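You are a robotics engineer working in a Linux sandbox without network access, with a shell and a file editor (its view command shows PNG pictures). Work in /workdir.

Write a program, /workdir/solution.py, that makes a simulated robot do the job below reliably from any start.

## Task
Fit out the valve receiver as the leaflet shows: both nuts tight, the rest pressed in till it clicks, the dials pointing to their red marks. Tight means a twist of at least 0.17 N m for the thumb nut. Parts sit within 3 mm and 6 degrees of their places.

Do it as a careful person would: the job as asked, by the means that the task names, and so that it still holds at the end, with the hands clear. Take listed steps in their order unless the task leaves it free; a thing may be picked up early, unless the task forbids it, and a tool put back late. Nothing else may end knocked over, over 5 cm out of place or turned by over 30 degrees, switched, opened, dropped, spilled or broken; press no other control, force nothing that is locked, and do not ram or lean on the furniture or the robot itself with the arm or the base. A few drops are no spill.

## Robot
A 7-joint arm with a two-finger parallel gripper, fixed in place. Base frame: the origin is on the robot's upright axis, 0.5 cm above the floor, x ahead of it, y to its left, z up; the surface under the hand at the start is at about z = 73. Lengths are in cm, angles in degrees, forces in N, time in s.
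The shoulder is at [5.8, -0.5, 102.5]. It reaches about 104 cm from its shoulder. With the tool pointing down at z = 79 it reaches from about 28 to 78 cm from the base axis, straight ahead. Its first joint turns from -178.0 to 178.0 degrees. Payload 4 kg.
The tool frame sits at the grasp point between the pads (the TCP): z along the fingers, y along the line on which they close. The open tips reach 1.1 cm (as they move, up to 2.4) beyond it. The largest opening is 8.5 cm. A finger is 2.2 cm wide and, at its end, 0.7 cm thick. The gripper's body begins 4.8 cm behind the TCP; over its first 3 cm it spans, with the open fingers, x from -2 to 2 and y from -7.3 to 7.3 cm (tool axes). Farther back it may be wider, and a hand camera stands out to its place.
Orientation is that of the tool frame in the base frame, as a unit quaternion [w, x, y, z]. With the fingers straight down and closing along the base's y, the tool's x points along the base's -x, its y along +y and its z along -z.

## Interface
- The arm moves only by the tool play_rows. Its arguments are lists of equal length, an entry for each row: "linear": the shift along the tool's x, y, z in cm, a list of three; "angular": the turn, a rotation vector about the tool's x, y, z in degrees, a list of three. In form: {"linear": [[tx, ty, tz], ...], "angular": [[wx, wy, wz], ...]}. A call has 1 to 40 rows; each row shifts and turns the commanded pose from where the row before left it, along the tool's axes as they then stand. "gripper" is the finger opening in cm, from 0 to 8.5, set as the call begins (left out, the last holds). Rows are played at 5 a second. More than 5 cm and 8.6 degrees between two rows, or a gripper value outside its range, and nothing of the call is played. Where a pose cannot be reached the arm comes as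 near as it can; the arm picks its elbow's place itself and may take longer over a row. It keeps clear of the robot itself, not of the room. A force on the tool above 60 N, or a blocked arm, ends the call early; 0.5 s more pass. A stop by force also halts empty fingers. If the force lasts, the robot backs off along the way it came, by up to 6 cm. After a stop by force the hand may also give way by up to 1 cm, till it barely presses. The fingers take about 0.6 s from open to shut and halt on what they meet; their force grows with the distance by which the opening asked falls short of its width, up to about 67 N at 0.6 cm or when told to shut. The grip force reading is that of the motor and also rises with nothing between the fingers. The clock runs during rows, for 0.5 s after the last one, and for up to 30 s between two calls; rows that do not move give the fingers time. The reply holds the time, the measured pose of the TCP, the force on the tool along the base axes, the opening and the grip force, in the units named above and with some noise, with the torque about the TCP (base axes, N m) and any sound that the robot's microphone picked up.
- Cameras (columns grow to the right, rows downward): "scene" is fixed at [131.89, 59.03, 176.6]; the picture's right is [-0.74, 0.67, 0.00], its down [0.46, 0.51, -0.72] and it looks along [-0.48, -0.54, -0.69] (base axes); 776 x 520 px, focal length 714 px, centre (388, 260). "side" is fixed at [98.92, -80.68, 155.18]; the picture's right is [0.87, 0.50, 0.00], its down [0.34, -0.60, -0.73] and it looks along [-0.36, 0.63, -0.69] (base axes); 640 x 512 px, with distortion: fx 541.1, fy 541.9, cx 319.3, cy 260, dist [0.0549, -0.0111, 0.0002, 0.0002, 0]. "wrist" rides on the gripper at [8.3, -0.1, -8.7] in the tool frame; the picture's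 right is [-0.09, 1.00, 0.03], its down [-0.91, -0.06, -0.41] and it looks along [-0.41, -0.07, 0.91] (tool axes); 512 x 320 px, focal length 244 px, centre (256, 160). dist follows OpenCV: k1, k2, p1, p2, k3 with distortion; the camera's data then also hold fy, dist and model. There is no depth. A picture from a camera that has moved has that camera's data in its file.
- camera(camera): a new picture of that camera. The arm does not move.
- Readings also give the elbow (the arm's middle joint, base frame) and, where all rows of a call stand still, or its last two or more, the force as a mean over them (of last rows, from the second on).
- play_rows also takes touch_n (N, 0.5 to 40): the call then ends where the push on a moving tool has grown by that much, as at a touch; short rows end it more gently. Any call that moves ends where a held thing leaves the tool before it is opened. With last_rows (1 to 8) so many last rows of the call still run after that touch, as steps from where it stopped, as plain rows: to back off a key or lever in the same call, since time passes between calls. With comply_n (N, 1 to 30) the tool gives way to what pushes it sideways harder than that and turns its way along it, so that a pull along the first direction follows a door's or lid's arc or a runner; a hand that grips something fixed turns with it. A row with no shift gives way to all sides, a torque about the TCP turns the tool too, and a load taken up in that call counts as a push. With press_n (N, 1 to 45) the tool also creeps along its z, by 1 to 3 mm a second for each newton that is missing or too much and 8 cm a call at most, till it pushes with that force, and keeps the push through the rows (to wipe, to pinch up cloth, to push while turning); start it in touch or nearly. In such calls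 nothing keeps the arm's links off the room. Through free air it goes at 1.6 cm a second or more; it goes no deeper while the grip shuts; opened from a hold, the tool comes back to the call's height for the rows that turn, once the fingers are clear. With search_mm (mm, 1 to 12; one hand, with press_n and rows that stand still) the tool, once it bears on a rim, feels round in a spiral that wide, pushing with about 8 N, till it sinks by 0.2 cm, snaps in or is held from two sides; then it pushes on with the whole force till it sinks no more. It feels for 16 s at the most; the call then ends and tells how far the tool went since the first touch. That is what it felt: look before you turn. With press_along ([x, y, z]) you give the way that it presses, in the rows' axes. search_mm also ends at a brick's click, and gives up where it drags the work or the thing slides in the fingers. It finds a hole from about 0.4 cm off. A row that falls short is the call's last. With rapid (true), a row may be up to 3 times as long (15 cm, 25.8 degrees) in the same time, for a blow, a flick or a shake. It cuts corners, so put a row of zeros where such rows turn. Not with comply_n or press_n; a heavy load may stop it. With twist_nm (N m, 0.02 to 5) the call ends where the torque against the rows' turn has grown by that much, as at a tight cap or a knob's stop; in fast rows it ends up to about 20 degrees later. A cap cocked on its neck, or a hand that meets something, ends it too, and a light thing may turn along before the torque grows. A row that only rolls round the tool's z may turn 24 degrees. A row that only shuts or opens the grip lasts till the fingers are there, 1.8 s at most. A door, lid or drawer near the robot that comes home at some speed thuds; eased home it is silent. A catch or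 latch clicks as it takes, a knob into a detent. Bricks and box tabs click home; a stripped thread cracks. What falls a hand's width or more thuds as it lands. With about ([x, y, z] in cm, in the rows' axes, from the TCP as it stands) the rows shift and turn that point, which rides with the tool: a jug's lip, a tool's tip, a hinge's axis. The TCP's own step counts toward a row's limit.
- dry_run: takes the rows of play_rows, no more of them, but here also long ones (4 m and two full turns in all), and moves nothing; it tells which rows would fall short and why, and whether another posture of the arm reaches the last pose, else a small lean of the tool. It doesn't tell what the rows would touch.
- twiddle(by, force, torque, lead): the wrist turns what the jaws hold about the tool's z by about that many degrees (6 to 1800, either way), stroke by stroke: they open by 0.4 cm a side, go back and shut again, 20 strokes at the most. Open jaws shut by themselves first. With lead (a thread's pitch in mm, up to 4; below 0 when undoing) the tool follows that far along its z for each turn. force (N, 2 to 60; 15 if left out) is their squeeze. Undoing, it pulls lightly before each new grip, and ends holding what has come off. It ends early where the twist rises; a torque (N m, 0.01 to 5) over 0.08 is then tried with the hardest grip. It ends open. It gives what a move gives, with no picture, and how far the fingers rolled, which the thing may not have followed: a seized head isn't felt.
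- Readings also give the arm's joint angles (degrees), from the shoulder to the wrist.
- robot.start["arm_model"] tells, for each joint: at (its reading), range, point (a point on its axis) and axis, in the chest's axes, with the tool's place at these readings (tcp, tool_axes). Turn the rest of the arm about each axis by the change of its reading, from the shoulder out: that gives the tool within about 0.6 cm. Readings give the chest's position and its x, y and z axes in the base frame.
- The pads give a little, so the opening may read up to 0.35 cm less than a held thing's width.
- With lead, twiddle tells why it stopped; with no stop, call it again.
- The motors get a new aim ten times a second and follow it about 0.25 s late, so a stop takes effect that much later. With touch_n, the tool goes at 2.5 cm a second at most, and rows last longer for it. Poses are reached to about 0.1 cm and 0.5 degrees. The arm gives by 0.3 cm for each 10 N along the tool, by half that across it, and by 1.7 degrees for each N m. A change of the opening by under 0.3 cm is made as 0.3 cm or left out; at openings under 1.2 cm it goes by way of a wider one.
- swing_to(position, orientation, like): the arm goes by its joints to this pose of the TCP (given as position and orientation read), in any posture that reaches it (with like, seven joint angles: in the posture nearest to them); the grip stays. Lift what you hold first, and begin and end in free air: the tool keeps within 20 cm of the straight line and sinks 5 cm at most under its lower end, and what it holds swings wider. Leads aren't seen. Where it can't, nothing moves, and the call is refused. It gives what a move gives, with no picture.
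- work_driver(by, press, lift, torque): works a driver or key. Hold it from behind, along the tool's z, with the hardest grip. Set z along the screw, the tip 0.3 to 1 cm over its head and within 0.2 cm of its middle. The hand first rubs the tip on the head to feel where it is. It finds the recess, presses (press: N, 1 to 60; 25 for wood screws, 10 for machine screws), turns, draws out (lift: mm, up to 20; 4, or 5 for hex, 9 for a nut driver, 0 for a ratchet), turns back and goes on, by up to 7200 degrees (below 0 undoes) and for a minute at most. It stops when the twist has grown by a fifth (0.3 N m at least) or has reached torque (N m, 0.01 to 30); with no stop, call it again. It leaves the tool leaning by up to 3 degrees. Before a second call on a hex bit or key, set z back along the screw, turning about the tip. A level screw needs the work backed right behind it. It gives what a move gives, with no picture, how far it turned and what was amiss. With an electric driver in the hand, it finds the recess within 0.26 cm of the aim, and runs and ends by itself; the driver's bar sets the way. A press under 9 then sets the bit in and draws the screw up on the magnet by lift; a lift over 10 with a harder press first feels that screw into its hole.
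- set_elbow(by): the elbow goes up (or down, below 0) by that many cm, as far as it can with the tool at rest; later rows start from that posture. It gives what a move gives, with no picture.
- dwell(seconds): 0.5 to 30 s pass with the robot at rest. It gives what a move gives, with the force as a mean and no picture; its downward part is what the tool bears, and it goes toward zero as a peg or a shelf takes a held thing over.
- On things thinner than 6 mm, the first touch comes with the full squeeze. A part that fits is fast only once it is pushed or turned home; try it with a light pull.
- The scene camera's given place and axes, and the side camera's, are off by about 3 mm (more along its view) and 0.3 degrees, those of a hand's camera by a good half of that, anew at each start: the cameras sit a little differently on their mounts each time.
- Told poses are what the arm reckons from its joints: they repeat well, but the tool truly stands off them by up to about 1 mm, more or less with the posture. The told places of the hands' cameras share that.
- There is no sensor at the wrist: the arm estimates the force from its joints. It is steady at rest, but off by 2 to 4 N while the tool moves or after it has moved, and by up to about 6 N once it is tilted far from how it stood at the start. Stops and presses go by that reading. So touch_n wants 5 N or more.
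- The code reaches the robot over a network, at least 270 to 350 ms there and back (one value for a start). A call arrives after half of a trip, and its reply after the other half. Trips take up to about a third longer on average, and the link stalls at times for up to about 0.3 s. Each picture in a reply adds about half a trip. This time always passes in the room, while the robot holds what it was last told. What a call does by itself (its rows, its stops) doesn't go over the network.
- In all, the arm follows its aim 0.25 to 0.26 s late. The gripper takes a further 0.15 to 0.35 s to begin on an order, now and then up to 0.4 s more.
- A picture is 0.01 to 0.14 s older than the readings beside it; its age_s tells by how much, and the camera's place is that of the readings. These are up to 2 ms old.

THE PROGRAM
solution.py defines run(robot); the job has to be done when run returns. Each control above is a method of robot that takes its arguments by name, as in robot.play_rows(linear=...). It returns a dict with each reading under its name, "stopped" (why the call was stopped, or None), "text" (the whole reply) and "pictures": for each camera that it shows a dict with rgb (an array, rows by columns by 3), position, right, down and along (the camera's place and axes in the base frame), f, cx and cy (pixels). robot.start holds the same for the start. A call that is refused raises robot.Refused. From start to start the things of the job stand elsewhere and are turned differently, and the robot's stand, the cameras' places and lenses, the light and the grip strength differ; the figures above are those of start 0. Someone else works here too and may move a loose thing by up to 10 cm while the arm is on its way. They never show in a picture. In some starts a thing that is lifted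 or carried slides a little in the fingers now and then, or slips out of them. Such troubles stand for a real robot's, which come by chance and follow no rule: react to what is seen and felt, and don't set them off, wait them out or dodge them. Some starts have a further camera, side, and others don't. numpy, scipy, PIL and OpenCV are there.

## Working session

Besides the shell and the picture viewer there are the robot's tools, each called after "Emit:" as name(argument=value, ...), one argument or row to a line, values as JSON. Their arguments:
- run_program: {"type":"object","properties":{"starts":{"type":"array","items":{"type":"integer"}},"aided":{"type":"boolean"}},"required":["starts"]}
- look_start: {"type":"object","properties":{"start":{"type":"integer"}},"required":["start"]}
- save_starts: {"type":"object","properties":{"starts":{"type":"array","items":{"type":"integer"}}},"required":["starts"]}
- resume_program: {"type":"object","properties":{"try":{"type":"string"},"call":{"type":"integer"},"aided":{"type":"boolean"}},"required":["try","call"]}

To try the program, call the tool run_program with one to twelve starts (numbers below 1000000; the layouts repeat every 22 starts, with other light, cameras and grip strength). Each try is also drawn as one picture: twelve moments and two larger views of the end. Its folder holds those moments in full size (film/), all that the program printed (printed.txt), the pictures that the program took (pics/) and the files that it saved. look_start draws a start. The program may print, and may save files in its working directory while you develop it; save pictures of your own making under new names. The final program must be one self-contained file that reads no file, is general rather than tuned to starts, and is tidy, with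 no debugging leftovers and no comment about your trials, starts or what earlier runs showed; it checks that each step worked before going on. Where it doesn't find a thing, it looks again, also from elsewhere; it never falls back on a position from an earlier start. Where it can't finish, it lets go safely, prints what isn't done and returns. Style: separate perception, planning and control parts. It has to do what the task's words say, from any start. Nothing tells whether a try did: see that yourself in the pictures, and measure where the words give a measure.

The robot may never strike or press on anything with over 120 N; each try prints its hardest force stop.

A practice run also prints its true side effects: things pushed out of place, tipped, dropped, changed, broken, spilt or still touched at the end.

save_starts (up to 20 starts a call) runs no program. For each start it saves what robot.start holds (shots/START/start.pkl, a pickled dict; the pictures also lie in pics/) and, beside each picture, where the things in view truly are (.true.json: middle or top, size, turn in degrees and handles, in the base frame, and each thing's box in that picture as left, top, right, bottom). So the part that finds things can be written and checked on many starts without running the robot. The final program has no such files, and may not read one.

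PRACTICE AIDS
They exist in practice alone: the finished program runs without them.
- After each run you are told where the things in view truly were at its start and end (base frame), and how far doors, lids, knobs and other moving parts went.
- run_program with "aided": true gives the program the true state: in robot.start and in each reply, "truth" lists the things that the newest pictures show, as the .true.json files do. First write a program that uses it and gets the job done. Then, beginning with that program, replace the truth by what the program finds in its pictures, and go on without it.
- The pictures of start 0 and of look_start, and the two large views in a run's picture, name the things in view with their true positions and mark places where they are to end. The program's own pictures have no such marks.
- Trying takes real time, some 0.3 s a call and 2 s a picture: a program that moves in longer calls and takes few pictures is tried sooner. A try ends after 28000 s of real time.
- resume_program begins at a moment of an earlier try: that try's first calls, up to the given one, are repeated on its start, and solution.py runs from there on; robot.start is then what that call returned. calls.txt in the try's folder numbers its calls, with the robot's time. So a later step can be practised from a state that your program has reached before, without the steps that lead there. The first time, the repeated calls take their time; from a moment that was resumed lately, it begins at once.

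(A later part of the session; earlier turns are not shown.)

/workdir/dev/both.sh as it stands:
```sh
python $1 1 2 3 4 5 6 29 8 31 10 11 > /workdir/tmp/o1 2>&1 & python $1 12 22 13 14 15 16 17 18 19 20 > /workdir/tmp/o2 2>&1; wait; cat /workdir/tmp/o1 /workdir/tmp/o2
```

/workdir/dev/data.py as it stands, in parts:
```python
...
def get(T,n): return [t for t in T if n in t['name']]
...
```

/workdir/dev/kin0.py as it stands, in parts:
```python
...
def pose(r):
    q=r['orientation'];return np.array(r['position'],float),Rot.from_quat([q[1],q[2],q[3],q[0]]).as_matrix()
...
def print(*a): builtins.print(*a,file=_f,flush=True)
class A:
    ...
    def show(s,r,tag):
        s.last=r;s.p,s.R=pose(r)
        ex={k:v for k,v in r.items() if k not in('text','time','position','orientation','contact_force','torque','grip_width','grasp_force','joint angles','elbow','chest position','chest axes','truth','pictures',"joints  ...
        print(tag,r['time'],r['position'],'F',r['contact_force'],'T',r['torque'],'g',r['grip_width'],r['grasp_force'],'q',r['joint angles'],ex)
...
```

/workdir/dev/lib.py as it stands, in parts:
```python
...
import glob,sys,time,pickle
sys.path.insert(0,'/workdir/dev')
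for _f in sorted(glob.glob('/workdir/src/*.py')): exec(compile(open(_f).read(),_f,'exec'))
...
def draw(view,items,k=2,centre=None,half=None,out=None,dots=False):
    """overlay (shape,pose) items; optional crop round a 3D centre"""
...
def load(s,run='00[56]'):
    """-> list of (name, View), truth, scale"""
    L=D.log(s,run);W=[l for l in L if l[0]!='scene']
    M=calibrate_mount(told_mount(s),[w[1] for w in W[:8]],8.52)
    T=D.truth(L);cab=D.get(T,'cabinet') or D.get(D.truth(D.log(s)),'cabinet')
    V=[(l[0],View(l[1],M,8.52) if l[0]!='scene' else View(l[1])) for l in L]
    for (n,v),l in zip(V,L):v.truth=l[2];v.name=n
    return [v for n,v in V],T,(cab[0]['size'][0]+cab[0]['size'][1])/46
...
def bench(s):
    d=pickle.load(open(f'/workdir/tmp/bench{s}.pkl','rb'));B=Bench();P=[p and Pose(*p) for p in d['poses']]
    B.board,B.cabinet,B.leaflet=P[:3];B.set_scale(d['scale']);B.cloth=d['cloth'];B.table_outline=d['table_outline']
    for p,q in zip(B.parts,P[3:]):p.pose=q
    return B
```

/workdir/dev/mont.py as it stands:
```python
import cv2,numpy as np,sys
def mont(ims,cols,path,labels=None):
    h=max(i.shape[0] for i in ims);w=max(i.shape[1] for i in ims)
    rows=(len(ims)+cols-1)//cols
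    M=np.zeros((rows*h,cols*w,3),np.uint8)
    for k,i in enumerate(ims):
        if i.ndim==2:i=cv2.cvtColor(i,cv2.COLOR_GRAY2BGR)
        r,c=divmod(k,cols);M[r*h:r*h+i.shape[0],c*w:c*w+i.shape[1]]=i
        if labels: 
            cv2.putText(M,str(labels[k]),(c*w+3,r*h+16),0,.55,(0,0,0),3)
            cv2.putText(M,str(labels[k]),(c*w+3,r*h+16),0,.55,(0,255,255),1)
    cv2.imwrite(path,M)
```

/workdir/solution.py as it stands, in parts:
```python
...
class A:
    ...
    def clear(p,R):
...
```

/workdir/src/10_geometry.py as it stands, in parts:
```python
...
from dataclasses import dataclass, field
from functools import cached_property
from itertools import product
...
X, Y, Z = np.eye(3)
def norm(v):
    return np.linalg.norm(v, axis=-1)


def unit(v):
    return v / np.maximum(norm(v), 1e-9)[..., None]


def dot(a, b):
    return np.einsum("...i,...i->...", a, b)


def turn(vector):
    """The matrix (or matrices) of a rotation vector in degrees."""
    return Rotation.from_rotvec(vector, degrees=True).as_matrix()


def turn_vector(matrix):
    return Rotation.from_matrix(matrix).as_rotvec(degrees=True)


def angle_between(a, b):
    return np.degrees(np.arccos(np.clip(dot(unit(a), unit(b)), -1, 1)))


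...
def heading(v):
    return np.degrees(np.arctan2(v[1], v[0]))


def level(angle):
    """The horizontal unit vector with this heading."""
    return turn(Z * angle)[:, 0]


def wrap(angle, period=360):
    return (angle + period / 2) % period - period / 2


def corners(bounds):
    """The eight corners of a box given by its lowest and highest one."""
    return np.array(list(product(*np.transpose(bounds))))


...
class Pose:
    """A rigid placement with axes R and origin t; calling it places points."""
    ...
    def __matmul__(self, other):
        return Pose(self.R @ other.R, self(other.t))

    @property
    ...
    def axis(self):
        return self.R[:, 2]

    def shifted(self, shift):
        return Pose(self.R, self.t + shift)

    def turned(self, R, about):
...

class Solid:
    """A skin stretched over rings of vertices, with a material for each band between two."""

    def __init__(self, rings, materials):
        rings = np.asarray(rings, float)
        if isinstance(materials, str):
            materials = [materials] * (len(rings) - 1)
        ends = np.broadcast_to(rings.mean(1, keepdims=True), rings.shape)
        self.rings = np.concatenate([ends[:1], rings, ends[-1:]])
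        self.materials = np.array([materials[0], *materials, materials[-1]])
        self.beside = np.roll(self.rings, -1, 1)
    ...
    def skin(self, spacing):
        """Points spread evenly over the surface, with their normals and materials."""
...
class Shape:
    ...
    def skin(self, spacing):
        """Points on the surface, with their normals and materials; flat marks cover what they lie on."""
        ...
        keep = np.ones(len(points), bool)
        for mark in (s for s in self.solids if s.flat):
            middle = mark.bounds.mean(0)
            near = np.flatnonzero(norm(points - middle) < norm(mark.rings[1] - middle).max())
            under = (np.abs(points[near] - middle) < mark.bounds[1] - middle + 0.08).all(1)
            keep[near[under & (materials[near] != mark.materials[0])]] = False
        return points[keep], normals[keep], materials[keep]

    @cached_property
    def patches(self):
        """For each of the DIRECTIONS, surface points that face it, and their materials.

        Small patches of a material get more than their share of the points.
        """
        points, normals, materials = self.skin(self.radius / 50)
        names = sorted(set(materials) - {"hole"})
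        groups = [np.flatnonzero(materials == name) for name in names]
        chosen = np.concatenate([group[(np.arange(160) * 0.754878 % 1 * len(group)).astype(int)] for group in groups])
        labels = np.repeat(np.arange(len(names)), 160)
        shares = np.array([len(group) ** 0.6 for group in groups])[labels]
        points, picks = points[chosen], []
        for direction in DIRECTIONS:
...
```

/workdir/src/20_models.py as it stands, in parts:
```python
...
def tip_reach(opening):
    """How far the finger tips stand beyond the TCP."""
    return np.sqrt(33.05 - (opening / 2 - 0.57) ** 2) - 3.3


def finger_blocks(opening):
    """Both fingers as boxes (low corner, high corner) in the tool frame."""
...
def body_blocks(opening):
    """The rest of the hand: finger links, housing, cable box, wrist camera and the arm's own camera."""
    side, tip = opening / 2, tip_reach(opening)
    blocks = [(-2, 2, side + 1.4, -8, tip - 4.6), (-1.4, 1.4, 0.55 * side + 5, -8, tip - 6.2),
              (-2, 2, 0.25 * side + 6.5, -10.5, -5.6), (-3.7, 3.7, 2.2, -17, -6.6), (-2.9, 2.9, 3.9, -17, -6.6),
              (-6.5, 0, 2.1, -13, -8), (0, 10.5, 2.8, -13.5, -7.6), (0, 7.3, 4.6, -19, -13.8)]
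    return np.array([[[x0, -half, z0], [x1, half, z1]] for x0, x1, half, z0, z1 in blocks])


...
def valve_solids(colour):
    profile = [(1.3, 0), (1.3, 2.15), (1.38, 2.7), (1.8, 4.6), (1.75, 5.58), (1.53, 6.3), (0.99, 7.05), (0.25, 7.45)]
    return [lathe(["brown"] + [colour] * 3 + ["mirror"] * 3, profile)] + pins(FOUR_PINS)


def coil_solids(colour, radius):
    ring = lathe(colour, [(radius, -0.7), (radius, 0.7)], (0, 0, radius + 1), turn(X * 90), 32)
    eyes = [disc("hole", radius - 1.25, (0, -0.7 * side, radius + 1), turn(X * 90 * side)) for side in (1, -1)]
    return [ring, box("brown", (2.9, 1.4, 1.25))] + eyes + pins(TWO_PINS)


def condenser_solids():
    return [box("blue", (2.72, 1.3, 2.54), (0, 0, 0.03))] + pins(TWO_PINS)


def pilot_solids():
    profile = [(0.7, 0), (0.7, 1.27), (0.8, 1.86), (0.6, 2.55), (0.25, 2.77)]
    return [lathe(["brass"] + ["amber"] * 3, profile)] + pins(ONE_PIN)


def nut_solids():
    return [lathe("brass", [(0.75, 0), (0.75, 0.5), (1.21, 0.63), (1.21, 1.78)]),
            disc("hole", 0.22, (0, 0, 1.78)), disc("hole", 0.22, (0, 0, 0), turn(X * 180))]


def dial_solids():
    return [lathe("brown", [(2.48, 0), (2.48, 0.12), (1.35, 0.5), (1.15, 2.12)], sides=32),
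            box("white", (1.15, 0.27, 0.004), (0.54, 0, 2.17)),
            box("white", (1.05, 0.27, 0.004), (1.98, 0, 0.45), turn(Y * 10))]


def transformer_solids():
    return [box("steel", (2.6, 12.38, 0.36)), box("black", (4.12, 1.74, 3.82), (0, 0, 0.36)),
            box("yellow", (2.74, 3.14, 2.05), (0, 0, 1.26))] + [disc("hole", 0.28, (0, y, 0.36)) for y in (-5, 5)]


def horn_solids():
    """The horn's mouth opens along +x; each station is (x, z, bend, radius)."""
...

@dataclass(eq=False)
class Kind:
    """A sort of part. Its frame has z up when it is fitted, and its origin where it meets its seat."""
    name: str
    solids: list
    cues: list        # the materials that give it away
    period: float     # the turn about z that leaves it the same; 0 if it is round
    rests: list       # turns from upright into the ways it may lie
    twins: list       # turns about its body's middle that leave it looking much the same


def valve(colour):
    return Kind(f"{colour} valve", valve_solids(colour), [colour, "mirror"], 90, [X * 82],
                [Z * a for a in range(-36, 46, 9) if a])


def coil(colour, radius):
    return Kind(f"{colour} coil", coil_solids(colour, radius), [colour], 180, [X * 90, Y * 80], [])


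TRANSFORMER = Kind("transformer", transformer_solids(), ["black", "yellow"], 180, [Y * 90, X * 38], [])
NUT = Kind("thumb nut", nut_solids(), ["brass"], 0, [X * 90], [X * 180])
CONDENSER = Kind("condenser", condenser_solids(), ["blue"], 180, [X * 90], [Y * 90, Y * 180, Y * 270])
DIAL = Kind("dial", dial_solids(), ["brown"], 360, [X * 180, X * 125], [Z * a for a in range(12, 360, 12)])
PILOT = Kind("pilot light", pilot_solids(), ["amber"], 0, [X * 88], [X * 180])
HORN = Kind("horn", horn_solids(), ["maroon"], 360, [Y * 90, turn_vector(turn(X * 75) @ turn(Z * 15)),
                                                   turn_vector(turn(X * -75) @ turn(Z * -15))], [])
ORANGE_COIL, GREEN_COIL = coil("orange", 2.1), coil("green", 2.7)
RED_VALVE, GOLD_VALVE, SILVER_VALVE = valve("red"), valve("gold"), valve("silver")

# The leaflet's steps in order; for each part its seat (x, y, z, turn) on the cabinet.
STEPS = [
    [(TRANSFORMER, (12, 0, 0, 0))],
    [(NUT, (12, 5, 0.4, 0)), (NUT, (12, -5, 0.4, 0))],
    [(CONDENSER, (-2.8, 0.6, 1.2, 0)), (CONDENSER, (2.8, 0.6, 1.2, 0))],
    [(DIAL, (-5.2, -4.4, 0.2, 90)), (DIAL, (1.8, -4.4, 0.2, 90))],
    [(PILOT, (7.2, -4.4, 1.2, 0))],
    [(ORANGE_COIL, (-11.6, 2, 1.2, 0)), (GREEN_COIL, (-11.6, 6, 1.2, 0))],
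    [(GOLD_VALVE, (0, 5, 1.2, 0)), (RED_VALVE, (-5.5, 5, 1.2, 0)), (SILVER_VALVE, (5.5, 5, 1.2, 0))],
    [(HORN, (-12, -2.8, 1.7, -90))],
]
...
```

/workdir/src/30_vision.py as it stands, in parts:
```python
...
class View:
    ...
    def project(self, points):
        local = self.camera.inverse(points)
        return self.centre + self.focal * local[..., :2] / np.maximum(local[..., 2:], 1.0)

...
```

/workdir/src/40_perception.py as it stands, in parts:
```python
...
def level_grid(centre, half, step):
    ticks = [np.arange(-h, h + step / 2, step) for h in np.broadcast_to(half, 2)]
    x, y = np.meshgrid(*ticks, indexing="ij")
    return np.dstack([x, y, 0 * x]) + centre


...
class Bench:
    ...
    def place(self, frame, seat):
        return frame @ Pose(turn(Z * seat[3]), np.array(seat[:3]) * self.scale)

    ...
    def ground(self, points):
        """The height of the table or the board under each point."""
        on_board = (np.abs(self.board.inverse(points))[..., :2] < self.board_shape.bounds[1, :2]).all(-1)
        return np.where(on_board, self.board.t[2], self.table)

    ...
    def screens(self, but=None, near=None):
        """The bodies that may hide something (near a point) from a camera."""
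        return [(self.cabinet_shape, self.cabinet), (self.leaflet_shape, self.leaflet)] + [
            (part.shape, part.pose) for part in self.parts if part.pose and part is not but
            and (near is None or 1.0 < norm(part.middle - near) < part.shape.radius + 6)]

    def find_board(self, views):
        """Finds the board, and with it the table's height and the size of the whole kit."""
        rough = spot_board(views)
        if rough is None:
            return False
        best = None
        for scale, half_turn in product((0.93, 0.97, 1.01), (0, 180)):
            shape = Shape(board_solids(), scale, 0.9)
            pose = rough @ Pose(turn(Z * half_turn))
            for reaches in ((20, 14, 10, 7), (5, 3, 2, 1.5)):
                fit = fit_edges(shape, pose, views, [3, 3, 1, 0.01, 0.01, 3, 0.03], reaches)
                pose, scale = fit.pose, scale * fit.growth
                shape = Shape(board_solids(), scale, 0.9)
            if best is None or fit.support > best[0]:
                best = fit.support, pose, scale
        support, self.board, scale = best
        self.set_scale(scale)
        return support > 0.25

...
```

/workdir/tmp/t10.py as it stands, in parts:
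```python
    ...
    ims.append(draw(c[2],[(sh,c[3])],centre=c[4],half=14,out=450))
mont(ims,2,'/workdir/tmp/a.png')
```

View /workdir/start0/pics/000_scene.png

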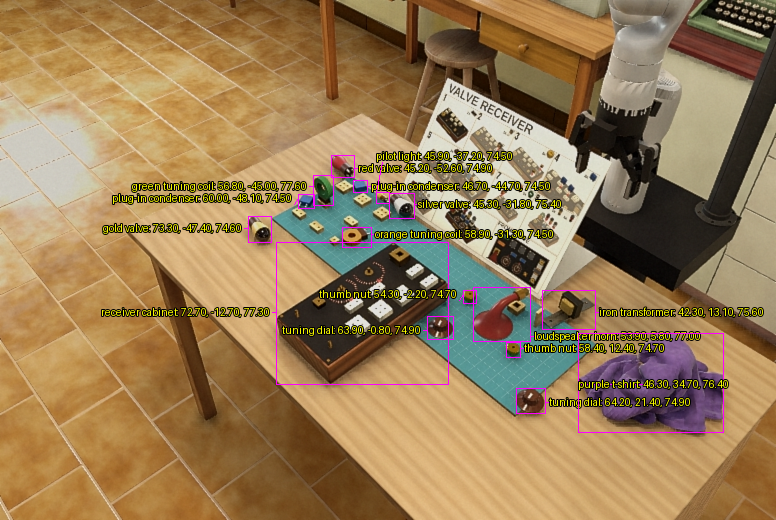

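```bash
cd /workdir
python - <<'E'
import re
p='src/10_geometry.py';s=open(p).read()
s=s.replace("        return Pose(self.R @ other.R, self(other.t))\n","        return type(other)(self.R @ other.R, self(other.t))\n")
s=s.replace('''        return self.R[:, 2]

    def shifted(self, shift):
        return Pose(self.R, self.t + shift)
''','''        return self.R[..., 2]

    def shifted(self, shift):
        return type(self)(self.R, self.t + shift)
''')
s=s.replace('''

class Solid:''','''

class Poses(Pose):
    """A row of placements."""

    def __call__(self, points):
        return np.float32(points) @ np.float32(self.R.swapaxes(1, 2)) + np.float32(self.t[:, None])

    def __getitem__(self, index):
        return (Poses if self.t[index].ndim > 1 else Pose)(self.R[index], self.t[index])

    @classmethod
    def of(cls, poses):
        return cls(np.vstack([pose.R.reshape(-1, 3, 3) for pose in poses]), np.vstack([pose.t for pose in poses]))


class Solid:''',1)
s=s.replace('''    @cached_property
    def patches(self):''','''    @cached_property
    def cloud(self):
        return np.vstack([self.vertices] + [s.skin(self.spacing / 3)[0] for s in self.solids if not s.flat])

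    @cached_property
    def patches(self):''',1)
open(p,'w').write(s)
p='src/20_models.py';s=open(p).read()
a=s.index('@dataclass(eq=False)\nclass Kind');b=s.index('ORANGE_COIL, GREEN_COIL =')
s=s[:a]+'''@dataclass
class Pinch:
    """A place where the pads can hold a part: its middle, width, and the lines along which they may close."""
    point: np.ndarray
    width: float
    axes: list = None     # None for any line across a round part
    cost: float = 0.0


@dataclass(eq=False)
class Kind:
    """A sort of part. Its frame has z up when it is fitted, and its origin where it meets its seat."""
    name: str
    solids: list
    cues: list        # the materials that give it away
    period: float     # the turn about z that leaves it the same; 0 if it is round
    rests: list       # turns from upright into the ways it may lie
    twins: list       # turns about its body's middle that leave it looking much the same
    pinches: list


def valve(colour):
    return Kind(f"{colour} valve", valve_solids(colour), [colour, "mirror"], 90, [X * 82],
                [Z * a for a in range(-36, 46, 9) if a], [Pinch(Z * 4.9, 3.6)])


def coil(colour, radius):
    return Kind(f"{colour} coil", coil_solids(colour, radius), [colour], 180, [X * 90, Y * 80], [],
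                [Pinch(Z * (2 * radius), 1.4, [Y]), Pinch(Z * (radius + 1), 2 * radius, [X], 0.3),
                 Pinch(Z * (radius + 1), 2 * radius, [turn(Y * a) @ X for a in (-20, 20)], 1.0)])


TRANSFORMER = Kind("transformer", transformer_solids(), ["black", "yellow"], 180, [Y * 90, X * 38], [],
                   [Pinch(Z * 3.0, 4.12, [X]), Pinch(Z * 2.5, 3.14, [Y], 0.2)])
NUT = Kind("thumb nut", nut_solids(), ["brass"], 0, [X * 90], [X * 180], [Pinch(Z * 1.3, 2.42)])
CONDENSER = Kind("condenser", condenser_solids(), ["blue"], 180, [X * 90], [Y * 90, Y * 180, Y * 270],
                 [Pinch(Z * 1.6, 2.72, [X]), Pinch(Z * 1.6, 1.3, [Y])])
DIAL = Kind("dial", dial_solids(), ["brown"], 360, [X * 180, X * 125], [Z * a for a in range(12, 360, 12)],
            [Pinch(Z * 1.6, 2.5)])
PILOT = Kind("pilot light", pilot_solids(), ["amber"], 0, [X * 88], [X * 180], [Pinch(Z * 1.7, 1.6)])
HORN = Kind("horn", horn_solids(), ["maroon"], 360,
            [Y * 90] + [turn_vector(turn(X * 75 * side) @ turn(Z * 15 * side)) for side in (1, -1)], [],
            [Pinch(Z * 0.9, 2.16), Pinch(Z * 3.0, 1.5, None, 0.5),
             Pinch(np.array([0.4, 0, 5.0]), 2.0, [Y, -Y], 1.5)])
'''+s[b:]
s=s.replace("(-2, 2, 0.25 * side + 6.5, -10.5, -5.6)","(-2, 2, 0.25 * side + 6.2, -10.5, -5.6)").replace("(0, 10.5, 2.8, -13.5, -7.6)","(0, 10.5, 2.0, -13.5, -7.6)")
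open(p,'w').write(s)
E
cat > src/50_space.py <<'E'


# ======================================================================================
# Planning: the arm's postures and the room that it has
# ======================================================================================

UPPER_ARM, FOREARM, HAND_LENGTH, FULL_STRETCH = 42.07, 31.44, 30.95, 72.8
JOINT_AXES = np.array([Z, Y, -Z, Y, -Z, Y, -Z])
EASY_JOINTS = np.array([[-150, -60, -150, 26, -145, -100, -145], [150, 100, 150, 130, 145, 100, 145]])
UTMOST_JOINTS = np.array([[-170, -90, -170, 12, -171, -114, -171], [170, 120, 170, 141, 171, 114, 171]])


class Arm:
    """The arm's kinematics, with the elbow kept up."""

    def __init__(self, start):
        self.shoulder = np.array(start["chest position"]) + 6 * X

    def postures(self, tools):
        """The joint angles for each tool pose, for both ways of turning the wrist."""
        wrist = (tools.t - tools.axis * HAND_LENGTH - self.shoulder).reshape(-1, 3)
        bend = np.arccos(np.clip((dot(wrist, wrist) - UPPER_ARM ** 2 - FOREARM ** 2) / (2 * UPPER_ARM * FOREARM), -1, 1))
        pan = np.arctan2(wrist[:, 1], wrist[:, 0])
        stoop = np.arctan2(norm(wrist[:, :2]), wrist[:, 2]) - np.arctan2(np.sin(bend), UPPER_ARM / FOREARM + np.cos(bend))
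        M = Rotation.from_euler("ZY", np.c_[pan, stoop + bend]).as_matrix().swapaxes(1, 2) @ (tools.R * [-1, -1, 1])
        joints = np.degrees(np.c_[pan, stoop, 0 * pan, bend, np.arctan2(-M[:, 1, 2], M[:, 0, 2]),
                                  np.arccos(np.clip(M[:, 2, 2], -1, 1)), np.arctan2(-M[:, 2, 1], -M[:, 2, 0])])
        return np.array([joints, wrap(joints * [1, 1, 1, 1, 1, -1, 1] + [0, 0, 0, 0, 180, 0, 180])])

    def chain(self, joints):
        """The elbows, wrists and tool poses for rows of joint angles."""
        turns = [turn(np.outer(angles, axis)) for angles, axis in zip(joints.T, JOINT_AXES)]
        upper = turns[0] @ turns[1]
        fore = upper @ turns[2] @ turns[3]
        hand = fore @ turns[4] @ turns[5] @ turns[6] * [-1, -1, 1]
        elbows = self.shoulder + UPPER_ARM * upper[..., 2]
        wrists = elbows + FOREARM * fore[..., 2]
        return elbows, wrists, Poses(hand, wrists + HAND_LENGTH * hand[..., 2])

    def spine(self, joints):
        """Points along the middle of the links, for rows of joint angles."""
        elbows, wrists, tools = self.chain(joints)
        knots = [0.7 * self.shoulder + 0.3 * elbows, elbows, wrists, tools.t - 18 * tools.axis]
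        return np.concatenate([np.linspace(a, b, 9, axis=1) for a, b in zip(knots, knots[1:])], 1)

    def raised(self, tool, height):
        """A pose straight above another, drawn in as far as the arm's length demands."""
        wrist = tool.t - tool.axis * HAND_LENGTH - self.shoulder
        stretch = max(FULL_STRETCH, norm(wrist))
        excess = max(norm(wrist[:2]) - np.sqrt(max(stretch ** 2 - (wrist[2] + height) ** 2, 0)), 0)
        return tool.shifted(Z * height - unit(wrist * [1, 1, 0]) * excess)


def strain(joints):
    """The cost of postures near the joints' limits or with a straight wrist; infinite past the limits."""
    excess = np.maximum((joints[..., None, :] - EASY_JOINTS) / (UTMOST_JOINTS - EASY_JOINTS), 0).max(-2)
    cost = (excess ** 2).sum(-1) + np.maximum(1 - np.abs(joints[..., 5]) / 20, 0)
    return np.where(excess.max(-1) > 1, np.inf, cost)


def lattice(blocks, spacing):
    """Points over the outside of a body made of boxes."""
    points = np.vstack([list(product(*(np.linspace(low, high, int(np.ceil((high - low) / spacing)) + 1)
                                       for low, high in block.T))) for block in blocks])
    return points[~((points[:, None] > blocks[:, 0] + 0.01) & (points[:, None] < blocks[:, 1] - 0.01)).all(2).any(1)]


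@cache
def hand_points(opening):
    """Points close together on the pads, and farther apart on the rest of the hand."""
    fingers = finger_blocks(opening)
    return lattice(fingers[[0, 1, 4, 5]], 0.56), lattice(np.vstack([fingers[[2, 3, 6, 7]], body_blocks(opening)]), 1.4)


class Relief:
    """A map of the heights of all that stands round a point."""

    def __init__(self, ground, points, centre, half, cell):
        self.corner, self.cell, self.widened = centre[:2] - half, cell, {}
        self.heights = np.float32(ground(level_grid(centre, half, cell)))
        points = points[(np.abs(points - centre)[:, :2] < half - 1).all(1)]
        np.maximum.at(self.heights, self.cells(points), np.float32(points[:, 2]))

    def cells(self, points):
        return tuple(np.clip((points[..., k] - self.corner[k]) / self.cell + 0.5, 0, len(self.heights) - 1).astype(int)
                     for k in (0, 1))

    def gaps(self, points, margin):
        """For each set of points, how far it could sink if everything were wider by the margin."""
        if margin not in self.widened:
            reach = norm(level_grid((0, 0, 0), int(margin / self.cell), 1)) * self.cell <= margin
            self.widened[margin] = cv2.dilate(self.heights, reach.astype(np.uint8))
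        return (points[..., 2] - self.widened[margin][self.cells(points)]).min(-1)


class Room:
    """The free space over the bench, with one part (the one being handled) left out."""

    def __init__(self, arm, bench, but=None):
        self.arm, self.ground, self.points = arm, bench.ground, bench.obstacles(but)
        self.relief = Relief(self.ground, self.points, arm.shoulder, 110, 0.4)

    def arm_gaps(self, joints):
        return self.relief.gaps(self.arm.spine(joints), 4.0) - 4.6

    def hand_gaps(self, tools, opening, margin, load=np.empty((0, 3))):
        pads, body = hand_points(round(opening, 1))
        return self.relief.gaps(tools(np.vstack([pads[::5], body, load])), margin)

    def swing_is_clear(self, start, end, opening, load):
        joints = np.linspace(start, end, int(np.abs(end - start) @ [3, 3, 2, 2, 1, 1, 0.5] / 4) + 2)
        tools = self.arm.chain(joints)[2]
        arm_gaps = self.arm_gaps(joints)
        return self.hand_gaps(tools, opening, 1.7, load).min() > 1.2 and arm_gaps.min() >= min(1.0, *arm_gaps[[0, -1]])

    def route(self, tool, joints, goal, wrist_way, opening, load):
        """How to get to a goal: a pose to rise to, and the posture to swing to before coming down; or None."""
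        way = np.abs(self.arm.postures(tool)[:, 0] - joints).sum(1).argmin()
        for rise, fall in sorted(product((0, 3, 7, 12, 18, 26, 36), repeat=2), key=sum):
            above = self.arm.raised(tool, rise)
            start = joints + wrap(self.arm.postures(above) - self.arm.postures(tool))[way, 0]
            end, arrival = (self.arm.postures(self.arm.raised(goal, height))[wrist_way, 0] for height in (fall, 0))
            if np.isfinite(strain(end)) and np.abs(end - arrival).max() < 70 and self.swing_is_clear(start, end, opening, load):
                return above, end
        return None

    def swing_legs(self, start, end):
        """The postures at which to break a swing so that the tool keeps near a straight line in each leg."""
        path = self.arm.chain(np.linspace(start, end, 11))[2].t
        if norm(path - np.linspace(path[0], path[-1], 11)).max() < 14 and path[:, 2].min() > path[[0, -1], 2].min() - 3:
            return [end]
        return self.swing_legs(start, (start + end) / 2) + self.swing_legs((start + end) / 2, end)

    def viewpoint(self, mount, point, distance, joints, opening, others=()):
        """A tool pose and wrist way for looking at a point, from another side than the other views; or None."""
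        sides = np.array([Z] + [turn(level(a) * tilt) @ Z for tilt in (15, 30, 45, 58) for a in range(0, 360, 30)])
        sides, ups, ranges = map(np.array, zip(*product(sides, map(level, range(0, 360, 30)), (1, 1.2, 1.5, 2))))
        right = unit(np.cross(ups, sides))
        R = np.stack([right, np.cross(right, sides), -sides], 2) @ mount.R.T
        tools = Poses(R, point + sides * ranges[:, None] * distance - R @ mount.t)
        postures = self.arm.postures(tools)
        costs = strain(postures) + np.abs(postures - joints).max(-1) / 120 + 2 * ranges + 2 * (1 - sides[:, 2])
        costs += 4 * (self.relief.gaps(point + sides[:, None] * np.arange(2.0, 25)[:, None], 0.6) < 0)
        for view in others:
            costs += 4 * np.maximum(1 - angle_between(sides, view.camera.t - point) / 50, 0)
        for way, index in zip(*np.unravel_index(np.argsort(costs, None)[:np.isfinite(costs).sum()], costs.shape)):
            if self.hand_gaps(tools[[index]], opening, 1.7)[0] > 1.5 and self.arm_gaps(postures[way, [index]])[0] > 1:
                return tools[index], way
        return None
E
cat > src/55_transfers.py <<'E'


# ======================================================================================
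# Planning: how to hold a part so that it can be both taken and put in its place
# ======================================================================================

NARROW, WIDE = 0.8, 1.8     # by how much the fingers open beyond a part's width


class Grips:
    """All ways to hold a part, as tool poses in its frame; each comes once for each of the part's twin turns."""

    def __init__(self, part, scale):
        period = part.kind.period or 15
        first = heading(np.cross(Z, part.pose.R[2])) if abs(part.pose.axis[2]) < 0.9 else 0
        rows = []
        for pinch in part.kind.pinches:
            axes = pinch.axes or [level(first + angle) for angle in range(0, period, 15)]
            for axis, lean in product(axes, (0, *(side * a for a in (12, 24, 35, 45, 55, 65, 78, 90, 110, 135) for side in (1, -1)))):
                down = turn(axis * lean) @ unit(axis * axis[2] - Z)
                R = np.c_[np.cross(axis, down), axis, down]
                for depth, aside in [(1.3, 0), (0.9, 0), *product((0.6, 0.35), (0, -0.4, 0.4, -0.7, 0.7))]:
                    inside = np.array([aside, 0, tip_reach(pinch.width * scale) - depth])
                    rows.append((R, pinch.point * scale - R @ inside, inside, round(pinch.width * scale, 1),
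                                 pinch.cost + 0.8 * (1.3 - depth) ** 2 + 0.6 * abs(aside)))
        R, t, self.contacts, self.widths, self.costs = map(np.array, zip(*rows))
        self.twins = [Pose(turn(Z * angle)) for angle in range(0, 360, period)]
        self.tools = Poses(R, t)


@dataclass
class Stance:
    """How the arm stands where it takes or leaves a part."""
    part: Pose
    tool: Pose
    wrist_way: int
    opening: float


class Site:
    """A place of a part, and what each of the wanted grips costs there."""

    def __init__(self, room, part, pose, grips, wanted, lean_cost):
        self.room, self.pose, self.grips = room, pose, grips
        self.tools = Poses.of([pose @ twin @ grips.tools for twin in grips.twins])
        self.widths = np.tile(grips.widths, len(grips.twins))
        self.bare, self.full = (Relief(room.ground, points, pose(part.shape.middle), 12, 0.1)
                                for points in (room.points, np.vstack([room.points, pose(part.shape.cloud)])))
        leans = angle_between(self.tools.axis, -Z)
        self.all_costs = np.where(np.tile(wanted, len(grips.twins)) & (leans < 92) & (np.abs(self.tools.R[:, 2, 1]) < 0.6),
                                  lean_cost * (leans / 45) ** 2 + 6 * self.tools.R[:, 2, 1] ** 2, np.inf)
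        self.ways, self.roomy = np.zeros((2, len(leans)), int)
        for add_costs, width in product((self.posture_costs, self.pad_costs, self.body_costs), set(grips.widths)):
            chosen = np.flatnonzero(np.isfinite(self.all_costs) & (self.widths == width))
            for batch in (chosen[k:k + 400] for k in range(0, len(chosen), 400)):
                self.all_costs[batch] += add_costs(batch, width)
        self.costs = self.all_costs.reshape(len(grips.twins), -1).min(0)

    def posture_costs(self, batch, _):
        low, high = (self.room.arm.postures(self.tools[batch].shifted(Z * height)) for height in (0, 3.5))
        costs = np.where(np.abs(high - low).max(-1) < 40, np.maximum(strain(low), strain(high)), np.inf)
        self.ways[batch] = costs.argmin(0)
        return costs.min(0) + np.where(self.room.arm_gaps(low[0]) > 0.5, 0, np.inf)

    def pad_costs(self, batch, width):
        shut, narrow, wide = (self.tools[batch](hand_points(min(width + extra, 8.5))[0]) for extra in (0, NARROW, WIDE))
        gaps = np.minimum(self.bare.gaps(shut, 0.15), self.full.gaps(narrow, 0.15))
        self.roomy[batch] = self.full.gaps(wide, 0.35) > 0.1
        return np.where(gaps > 0.1, 0.6 * (1 - self.roomy[batch]) + 2 * np.maximum(0.3 - gaps, 0), np.inf)

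    def body_costs(self, batch, width):
        shut, wide = (self.tools[batch](hand_points(min(width + extra, 8.5))[1]) for extra in (NARROW / 2, WIDE))
        gaps = np.minimum(self.room.relief.gaps(shut, 0.4), self.full.gaps(shut, 0.15))
        tight = self.room.relief.gaps(wide, 1.0) < 0.7
        self.roomy[batch] &= self.room.relief.gaps(wide, 0.4) > 0.2
        return np.where(gaps > 0.2, 0.8 * tight, np.inf)

    def stance(self, grip):
        twin = self.all_costs[grip::len(self.costs)].argmin()
        index = twin * len(self.costs) + grip
        return Stance(self.pose @ self.grips.twins[twin], self.tools[index], self.ways[index],
                      min(self.widths[index] + (WIDE if self.roomy[index] else NARROW), 8.5))


@dataclass
class Transfer:
    """A plan for moving a part with one grip; contact is the middle of the pinch in the tool frame."""
    cost: float
    width: float
    contact: np.ndarray
    take: Stance
    leave: Stance


def best_transfer(source, target):
    grips = source.grips
    costs = grips.costs + source.costs + target.costs
    grip = costs.argmin()
    return Transfer(costs[grip], grips.widths[grip], grips.contacts[grip], source.stance(grip), target.stance(grip))
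E
python - <<'E'
p='/workdir/src/10_geometry.py';s=open(p).read()
s=s.replace("from functools import cached_property","from functools import cache, cached_property");open(p,'w').write(s)
p='/workdir/src/40_perception.py';s=open(p).read()
s=s.replace('''    def find_board(self, views):''','''    def obstacles(self, but=None):
        """Points on all that the arm has to keep clear of."""
        bodies = [(self.holder_shape, self.board)] + self.screens(but)
        return np.vstack([pose(shape.cloud) for shape, pose in bodies if pose] + [self.cloth + shift for shift in corners([[-0.4, -0.4, 1], [0.4, 0.4, 1]])[::2]])

    def find_board(self, views):''',1)
open(p,'w').write(s)
E
cat > dev/testplan.py <<'E'
from lib import *
arm=Arm({'chest position':[0,0,102.48]})
for s in map(int,sys.argv[1:]):
    B=bench(s);seats=[seat for st in STEPS for _,seat in st];out=[];t=time.time()
    for p,seat in zip(B.parts,seats):
        goal=B.place(B.cabinet,seat)
        if p.pose is None:p.pose=goal;continue
        room=Room(arm,B,p);G=Grips(p,B.scale)
        a=Site(room,p,p.pose,G,np.ones(len(G.costs),bool),.5);b=Site(room,p,goal,G,np.ones(len(G.costs),bool),1)
        T=best_transfer(a,b);n=p.kind.name[:5]
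        if np.isfinite(T.cost):
            l=angle_between(T.leave.tool.axis,-Z)
            if T.cost>2:out.append(f'{n} {T.cost:.1f}({angle_between(T.take.tool.axis,-Z):.0f},{l:.0f})')
        else:out.append(f'{n.upper()} X[{(a.costs+G.costs).min():.1f},{(b.costs+G.costs).min():.1f}]')
        p.pose=goal
    print(s,f'{time.time()-t:.0f}s',' '.join(out),flush=True)
E
sh dev/both.sh dev/testplan.py
```

```text
1 4s CONDE X[1.7,0.1] CONDE X[inf,0.1] PILOT X[inf,0.0] ORANG X[2.5,0.0] RED V X[0.1,0.0] SILVE X[inf,0.0] HORN X[0.1,1.4]
2 4s CONDE X[inf,0.1] conde 4.2(45,45) PILOT X[inf,0.1] ORANG X[inf,0.0] gold  2.1(50,34) horn 3.9(68,24)
3 3s thumb 2.4(29,35) CONDE X[inf,0.1] CONDE X[inf,0.1] PILOT X[inf,0.0] orang 3.5(22,64) gold  3.3(35,55) RED V X[1.0,0.0]
4 4s CONDE X[1.1,0.2] CONDE X[0.7,0.1] DIAL X[0.4,0.6] PILOT X[1.3,0.0] ORANG X[0.3,0.2] red v 4.2(61,33) HORN X[0.0,inf]
5 4s CONDE X[inf,0.1] CONDE X[0.5,0.1] PILOT X[inf,0.2] ORANG X[inf,0.0] RED V X[1.6,0.0] SILVE X[inf,0.0]
6 4s CONDE X[1.2,0.1] CONDE X[inf,0.1] ORANG X[1.2,0.0] gold  2.1(41,44)
29 4s CONDE X[inf,0.1] CONDE X[3.5,0.1] PILOT X[inf,0.0] orang 2.8(37,43) gold  3.3(25,64) red v 6.0(22,67) SILVE X[inf,0.0] horn 3.4(67,26)
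8 4s CONDE X[inf,0.0] CONDE X[inf,0.0] PILOT X[1.4,0.0] ORANG X[2.4,0.0] red v 2.3(61,36) silve 2.4(61,24)
31 4s TRANS X[0.2,0.5] CONDE X[inf,0.1] CONDE X[inf,0.1] pilot 2.8(42,45) ORANG X[inf,0.0] RED V X[inf,0.0] SILVE X[inf,0.1]
10 4s CONDE X[inf,0.1] CONDE X[inf,0.1] PILOT X[inf,0.0] ORANG X[1.0,0.0] GOLD  X[0.2,0.0] silve 2.3(45,35) horn 2.2(6,1)
11 4s CONDE X[inf,0.0] CONDE X[1.0,0.0] PILOT X[inf,0.0] orang 5.5(12,79) red v 2.2(61,23) silve 3.5(33,56) horn 3.8(46,44)
12 5s CONDE X[0.8,0.1] CONDE X[0.9,0.1] PILOT X[inf,0.0] orang 3.8(27,65) SILVE X[0.9,0.0] horn 4.7(31,55)
22 3s CONDE X[inf,0.1] CONDE X[inf,0.2] PILOT X[3.0,0.2] orang 4.2(12,78) red v 5.4(24,64) SILVE X[1.9,0.0] horn 4.0(36,55)
13 4s CONDE X[0.8,0.1] CONDE X[inf,0.1] pilot 4.5(14,65) orang 5.2(5,79) gold  3.8(25,66) silve 3.1(53,35)
14 4s thumb 2.2(52,35) CONDE X[inf,0.1] CONDE X[0.8,0.1] pilot 2.3(63,23) orang 3.0(55,36) GOLD  X[1.6,0.0] red v 2.8(64,24)
15 4s CONDE X[inf,0.1] CONDE X[inf,0.1] PILOT X[inf,0.0] ORANG X[inf,0.0] RED V X[0.9,0.0]
16 4s CONDE X[1.8,0.2] CONDE X[1.0,0.1] PILOT X[inf,0.1] RED V X[0.9,0.0] SILVE X[0.0,0.0] HORN X[1.2,inf]
17 4s CONDE X[inf,0.1] conde 3.6(52,45) PILOT X[3.1,0.1] orang 2.7(54,35) RED V X[0.0,0.0] SILVE X[0.2,0.0] horn 3.2(25,24)
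18 4s CONDE X[inf,0.0] CONDE X[inf,0.0] PILOT X[inf,0.0] ORANG X[inf,0.1] GOLD  X[1.1,0.0] RED V X[0.9,0.0] horn 2.6(23,23)
19 4s CONDE X[1.5,0.1] CONDE X[inf,0.1] PILOT X[inf,0.0] ORANG X[1.5,0.0] SILVE X[0.2,0.0]
20 3s CONDE X[inf,0.2] CONDE X[inf,0.2] PILOT X[1.6,0.2] orang 4.5(22,76) RED V X[0.3,0.1] horn 2.0(23,22)
```

```bash
cd /workdir && cat > /tmp/t.py <<'E'
import sys;sys.path.insert(0,'/workdir/dev')
from lib import *
ims=[]
for s in (1,2,3,5,8,10,15,18,20):
    V,T,sc=load(s);B=bench(s);c=B.board(np.array([-26,0,0.])*B.scale)
    v=min([v for v in V if v.name=='survey'],key=lambda v:norm(v.camera.t-c))
    im=draw(v,[],centre=c,half=16,out=420)
    u=v.project(c+unit((np.array([6,0,0])-c)*[1,1,0]))-v.project(c);u=unit(u)
    cv2.arrowedLine(im,(30,30),tuple((30+u*25).astype(int)),(0,0,255),2);cv2.putText(im,f'{s} d={norm((c-[6,0,0])[:2]):.0f}',(70,25),0,.7,(0,0,255),2)
    ims.append(im)
mont(ims,3,'/workdir/tmp/a.png')
E
python /tmp/t.py
```

```text
(no output)
```

View /workdir/tmp/a.png

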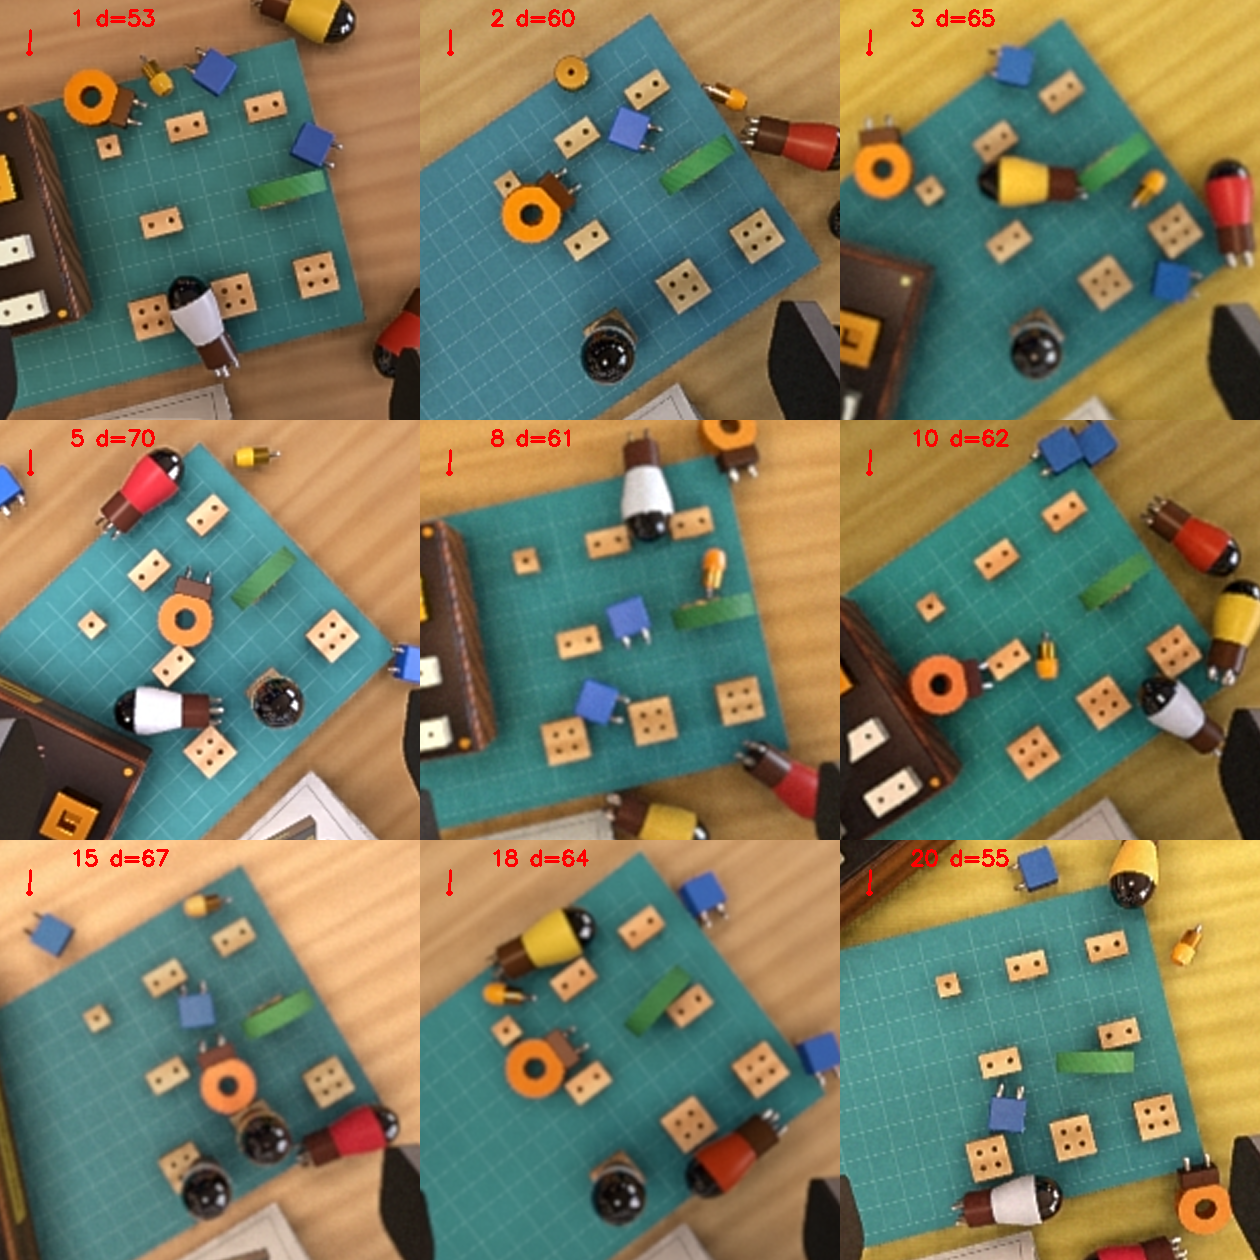

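```bash
cd /workdir && cat > /tmp/t.py <<'E'
import sys;sys.path.insert(0,'/workdir/dev')
from lib import *
import lib
arm=Arm({'chest position':[0,0,102.48]})
cnt={}
for n in('posture_costs','pad_costs','body_costs'):
    def mk(n,f):
        def g(self,b,w):
            r=f(self,b,w);cnt[n]=cnt.get(n,0)+int(np.isfinite(r).sum());return r
        return g
    setattr(Site,n,mk(n,getattr(Site,n)))
for s in map(int,sys.argv[1:]):
    B=bench(s);seats=[seat for st in STEPS for _,seat in st];out=[];t=time.time()
    for p,seat in zip(B.parts,seats):
        goal=B.place(B.cabinet,seat)
        if p.pose is None:p.pose=goal;continue
        room=Room(arm,B,p);G=Grips(p,B.scale);cnt.clear()
        a=Site(room,p,p.pose,G,np.ones(len(G.costs),bool),.5)
        if not np.isfinite(a.costs.min()):
            r=(p.middle-arm.shoulder)*[1,1,0];P=p.pose(p.shape.vertices)
            out.append(f'{p.kind.name[:5]} d{norm(r):.0f} a{angle_between(p.pose.axis,-r):.0f} z{(P[:,2]-B.ground(P)).min():.2f} {list(cnt.values())}')
        p.pose=goal
    print(s,' | '.join(out),flush=True)
E
sh dev/both.sh /tmp/t.py
```

```text
1 conde d59 a106 z-0.25 [156, 0] | pilot d64 a32 z0.08 [884, 0] | silve d45 a152 z-0.13 [712, 0]
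2 conde d66 a111 z-0.12 [120, 0] | pilot d69 a72 z-0.08 [672, 0] | orang d61 a55 z-0.01 [540, 0]
3 conde d76 a77 z0.10 [0] | conde d61 a90 z-0.04 [180, 0] | pilot d67 a148 z0.16 [378, 0]
4 
5 conde d83 a156 z-0.09 [48, 0] | pilot d84 a82 z-0.25 [120, 0] | orang d72 a18 z0.03 [317, 18, 0] | silve d65 a95 z-0.05 [406, 0]
6 conde d52 a54 z-0.27 [216, 0]
29 conde d84 a61 z-0.18 [0] | pilot d69 a74 z-0.14 [624, 0] | silve d95 a52 z0.00 [26, 0]
8 conde d61 a158 z0.07 [96, 0] | conde d55 a110 z-0.05 [168, 0]
31 conde d66 a104 z-0.07 [144, 0] | conde d72 a178 z-0.04 [48, 0] | orang d55 a171 z-0.01 [252, 0] | red v d92 a119 z-0.23 [8, 0] | silve d53 a62 z-0.00 [728, 0]
10 conde d75 a125 z-0.09 [48, 0] | conde d77 a41 z-0.23 [120, 0] | pilot d60 a11 z-0.02 [574, 0]
11 conde d62 a84 z-0.12 [192, 0] | pilot d61 a50 z-0.09 [864, 0]
12 pilot d56 a99 z0.02 [926, 0]
22 conde d72 a71 z-0.13 [144, 0] | conde d60 a62 z-0.03 [178, 0]
13 conde d78 a91 z0.45 [24, 10, 0]
14 conde d57 a14 z0.09 [204, 0]
15 conde d71 a8 z-0.00 [82, 0] | conde d77 a51 z-0.05 [92, 0] | pilot d78 a73 z-0.18 [312, 0] | orang d66 a22 z0.13 [324, 28, 0]
16 pilot d67 a107 z-0.06 [520, 0]
17 conde d66 a133 z0.06 [84, 0]
18 conde d76 a144 z-0.02 [48, 0] | conde d65 a143 z0.02 [48, 0] | pilot d69 a100 z-0.12 [490, 0] | orang d63 a60 z0.08 [508, 0]
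19 conde d57 a76 z-0.34 [154, 0] | pilot d70 a16 z-0.13 [636, 0]
20 conde d51 a8 z-0.05 [84, 0] | conde d69 a109 z0.00 [96, 0]
```

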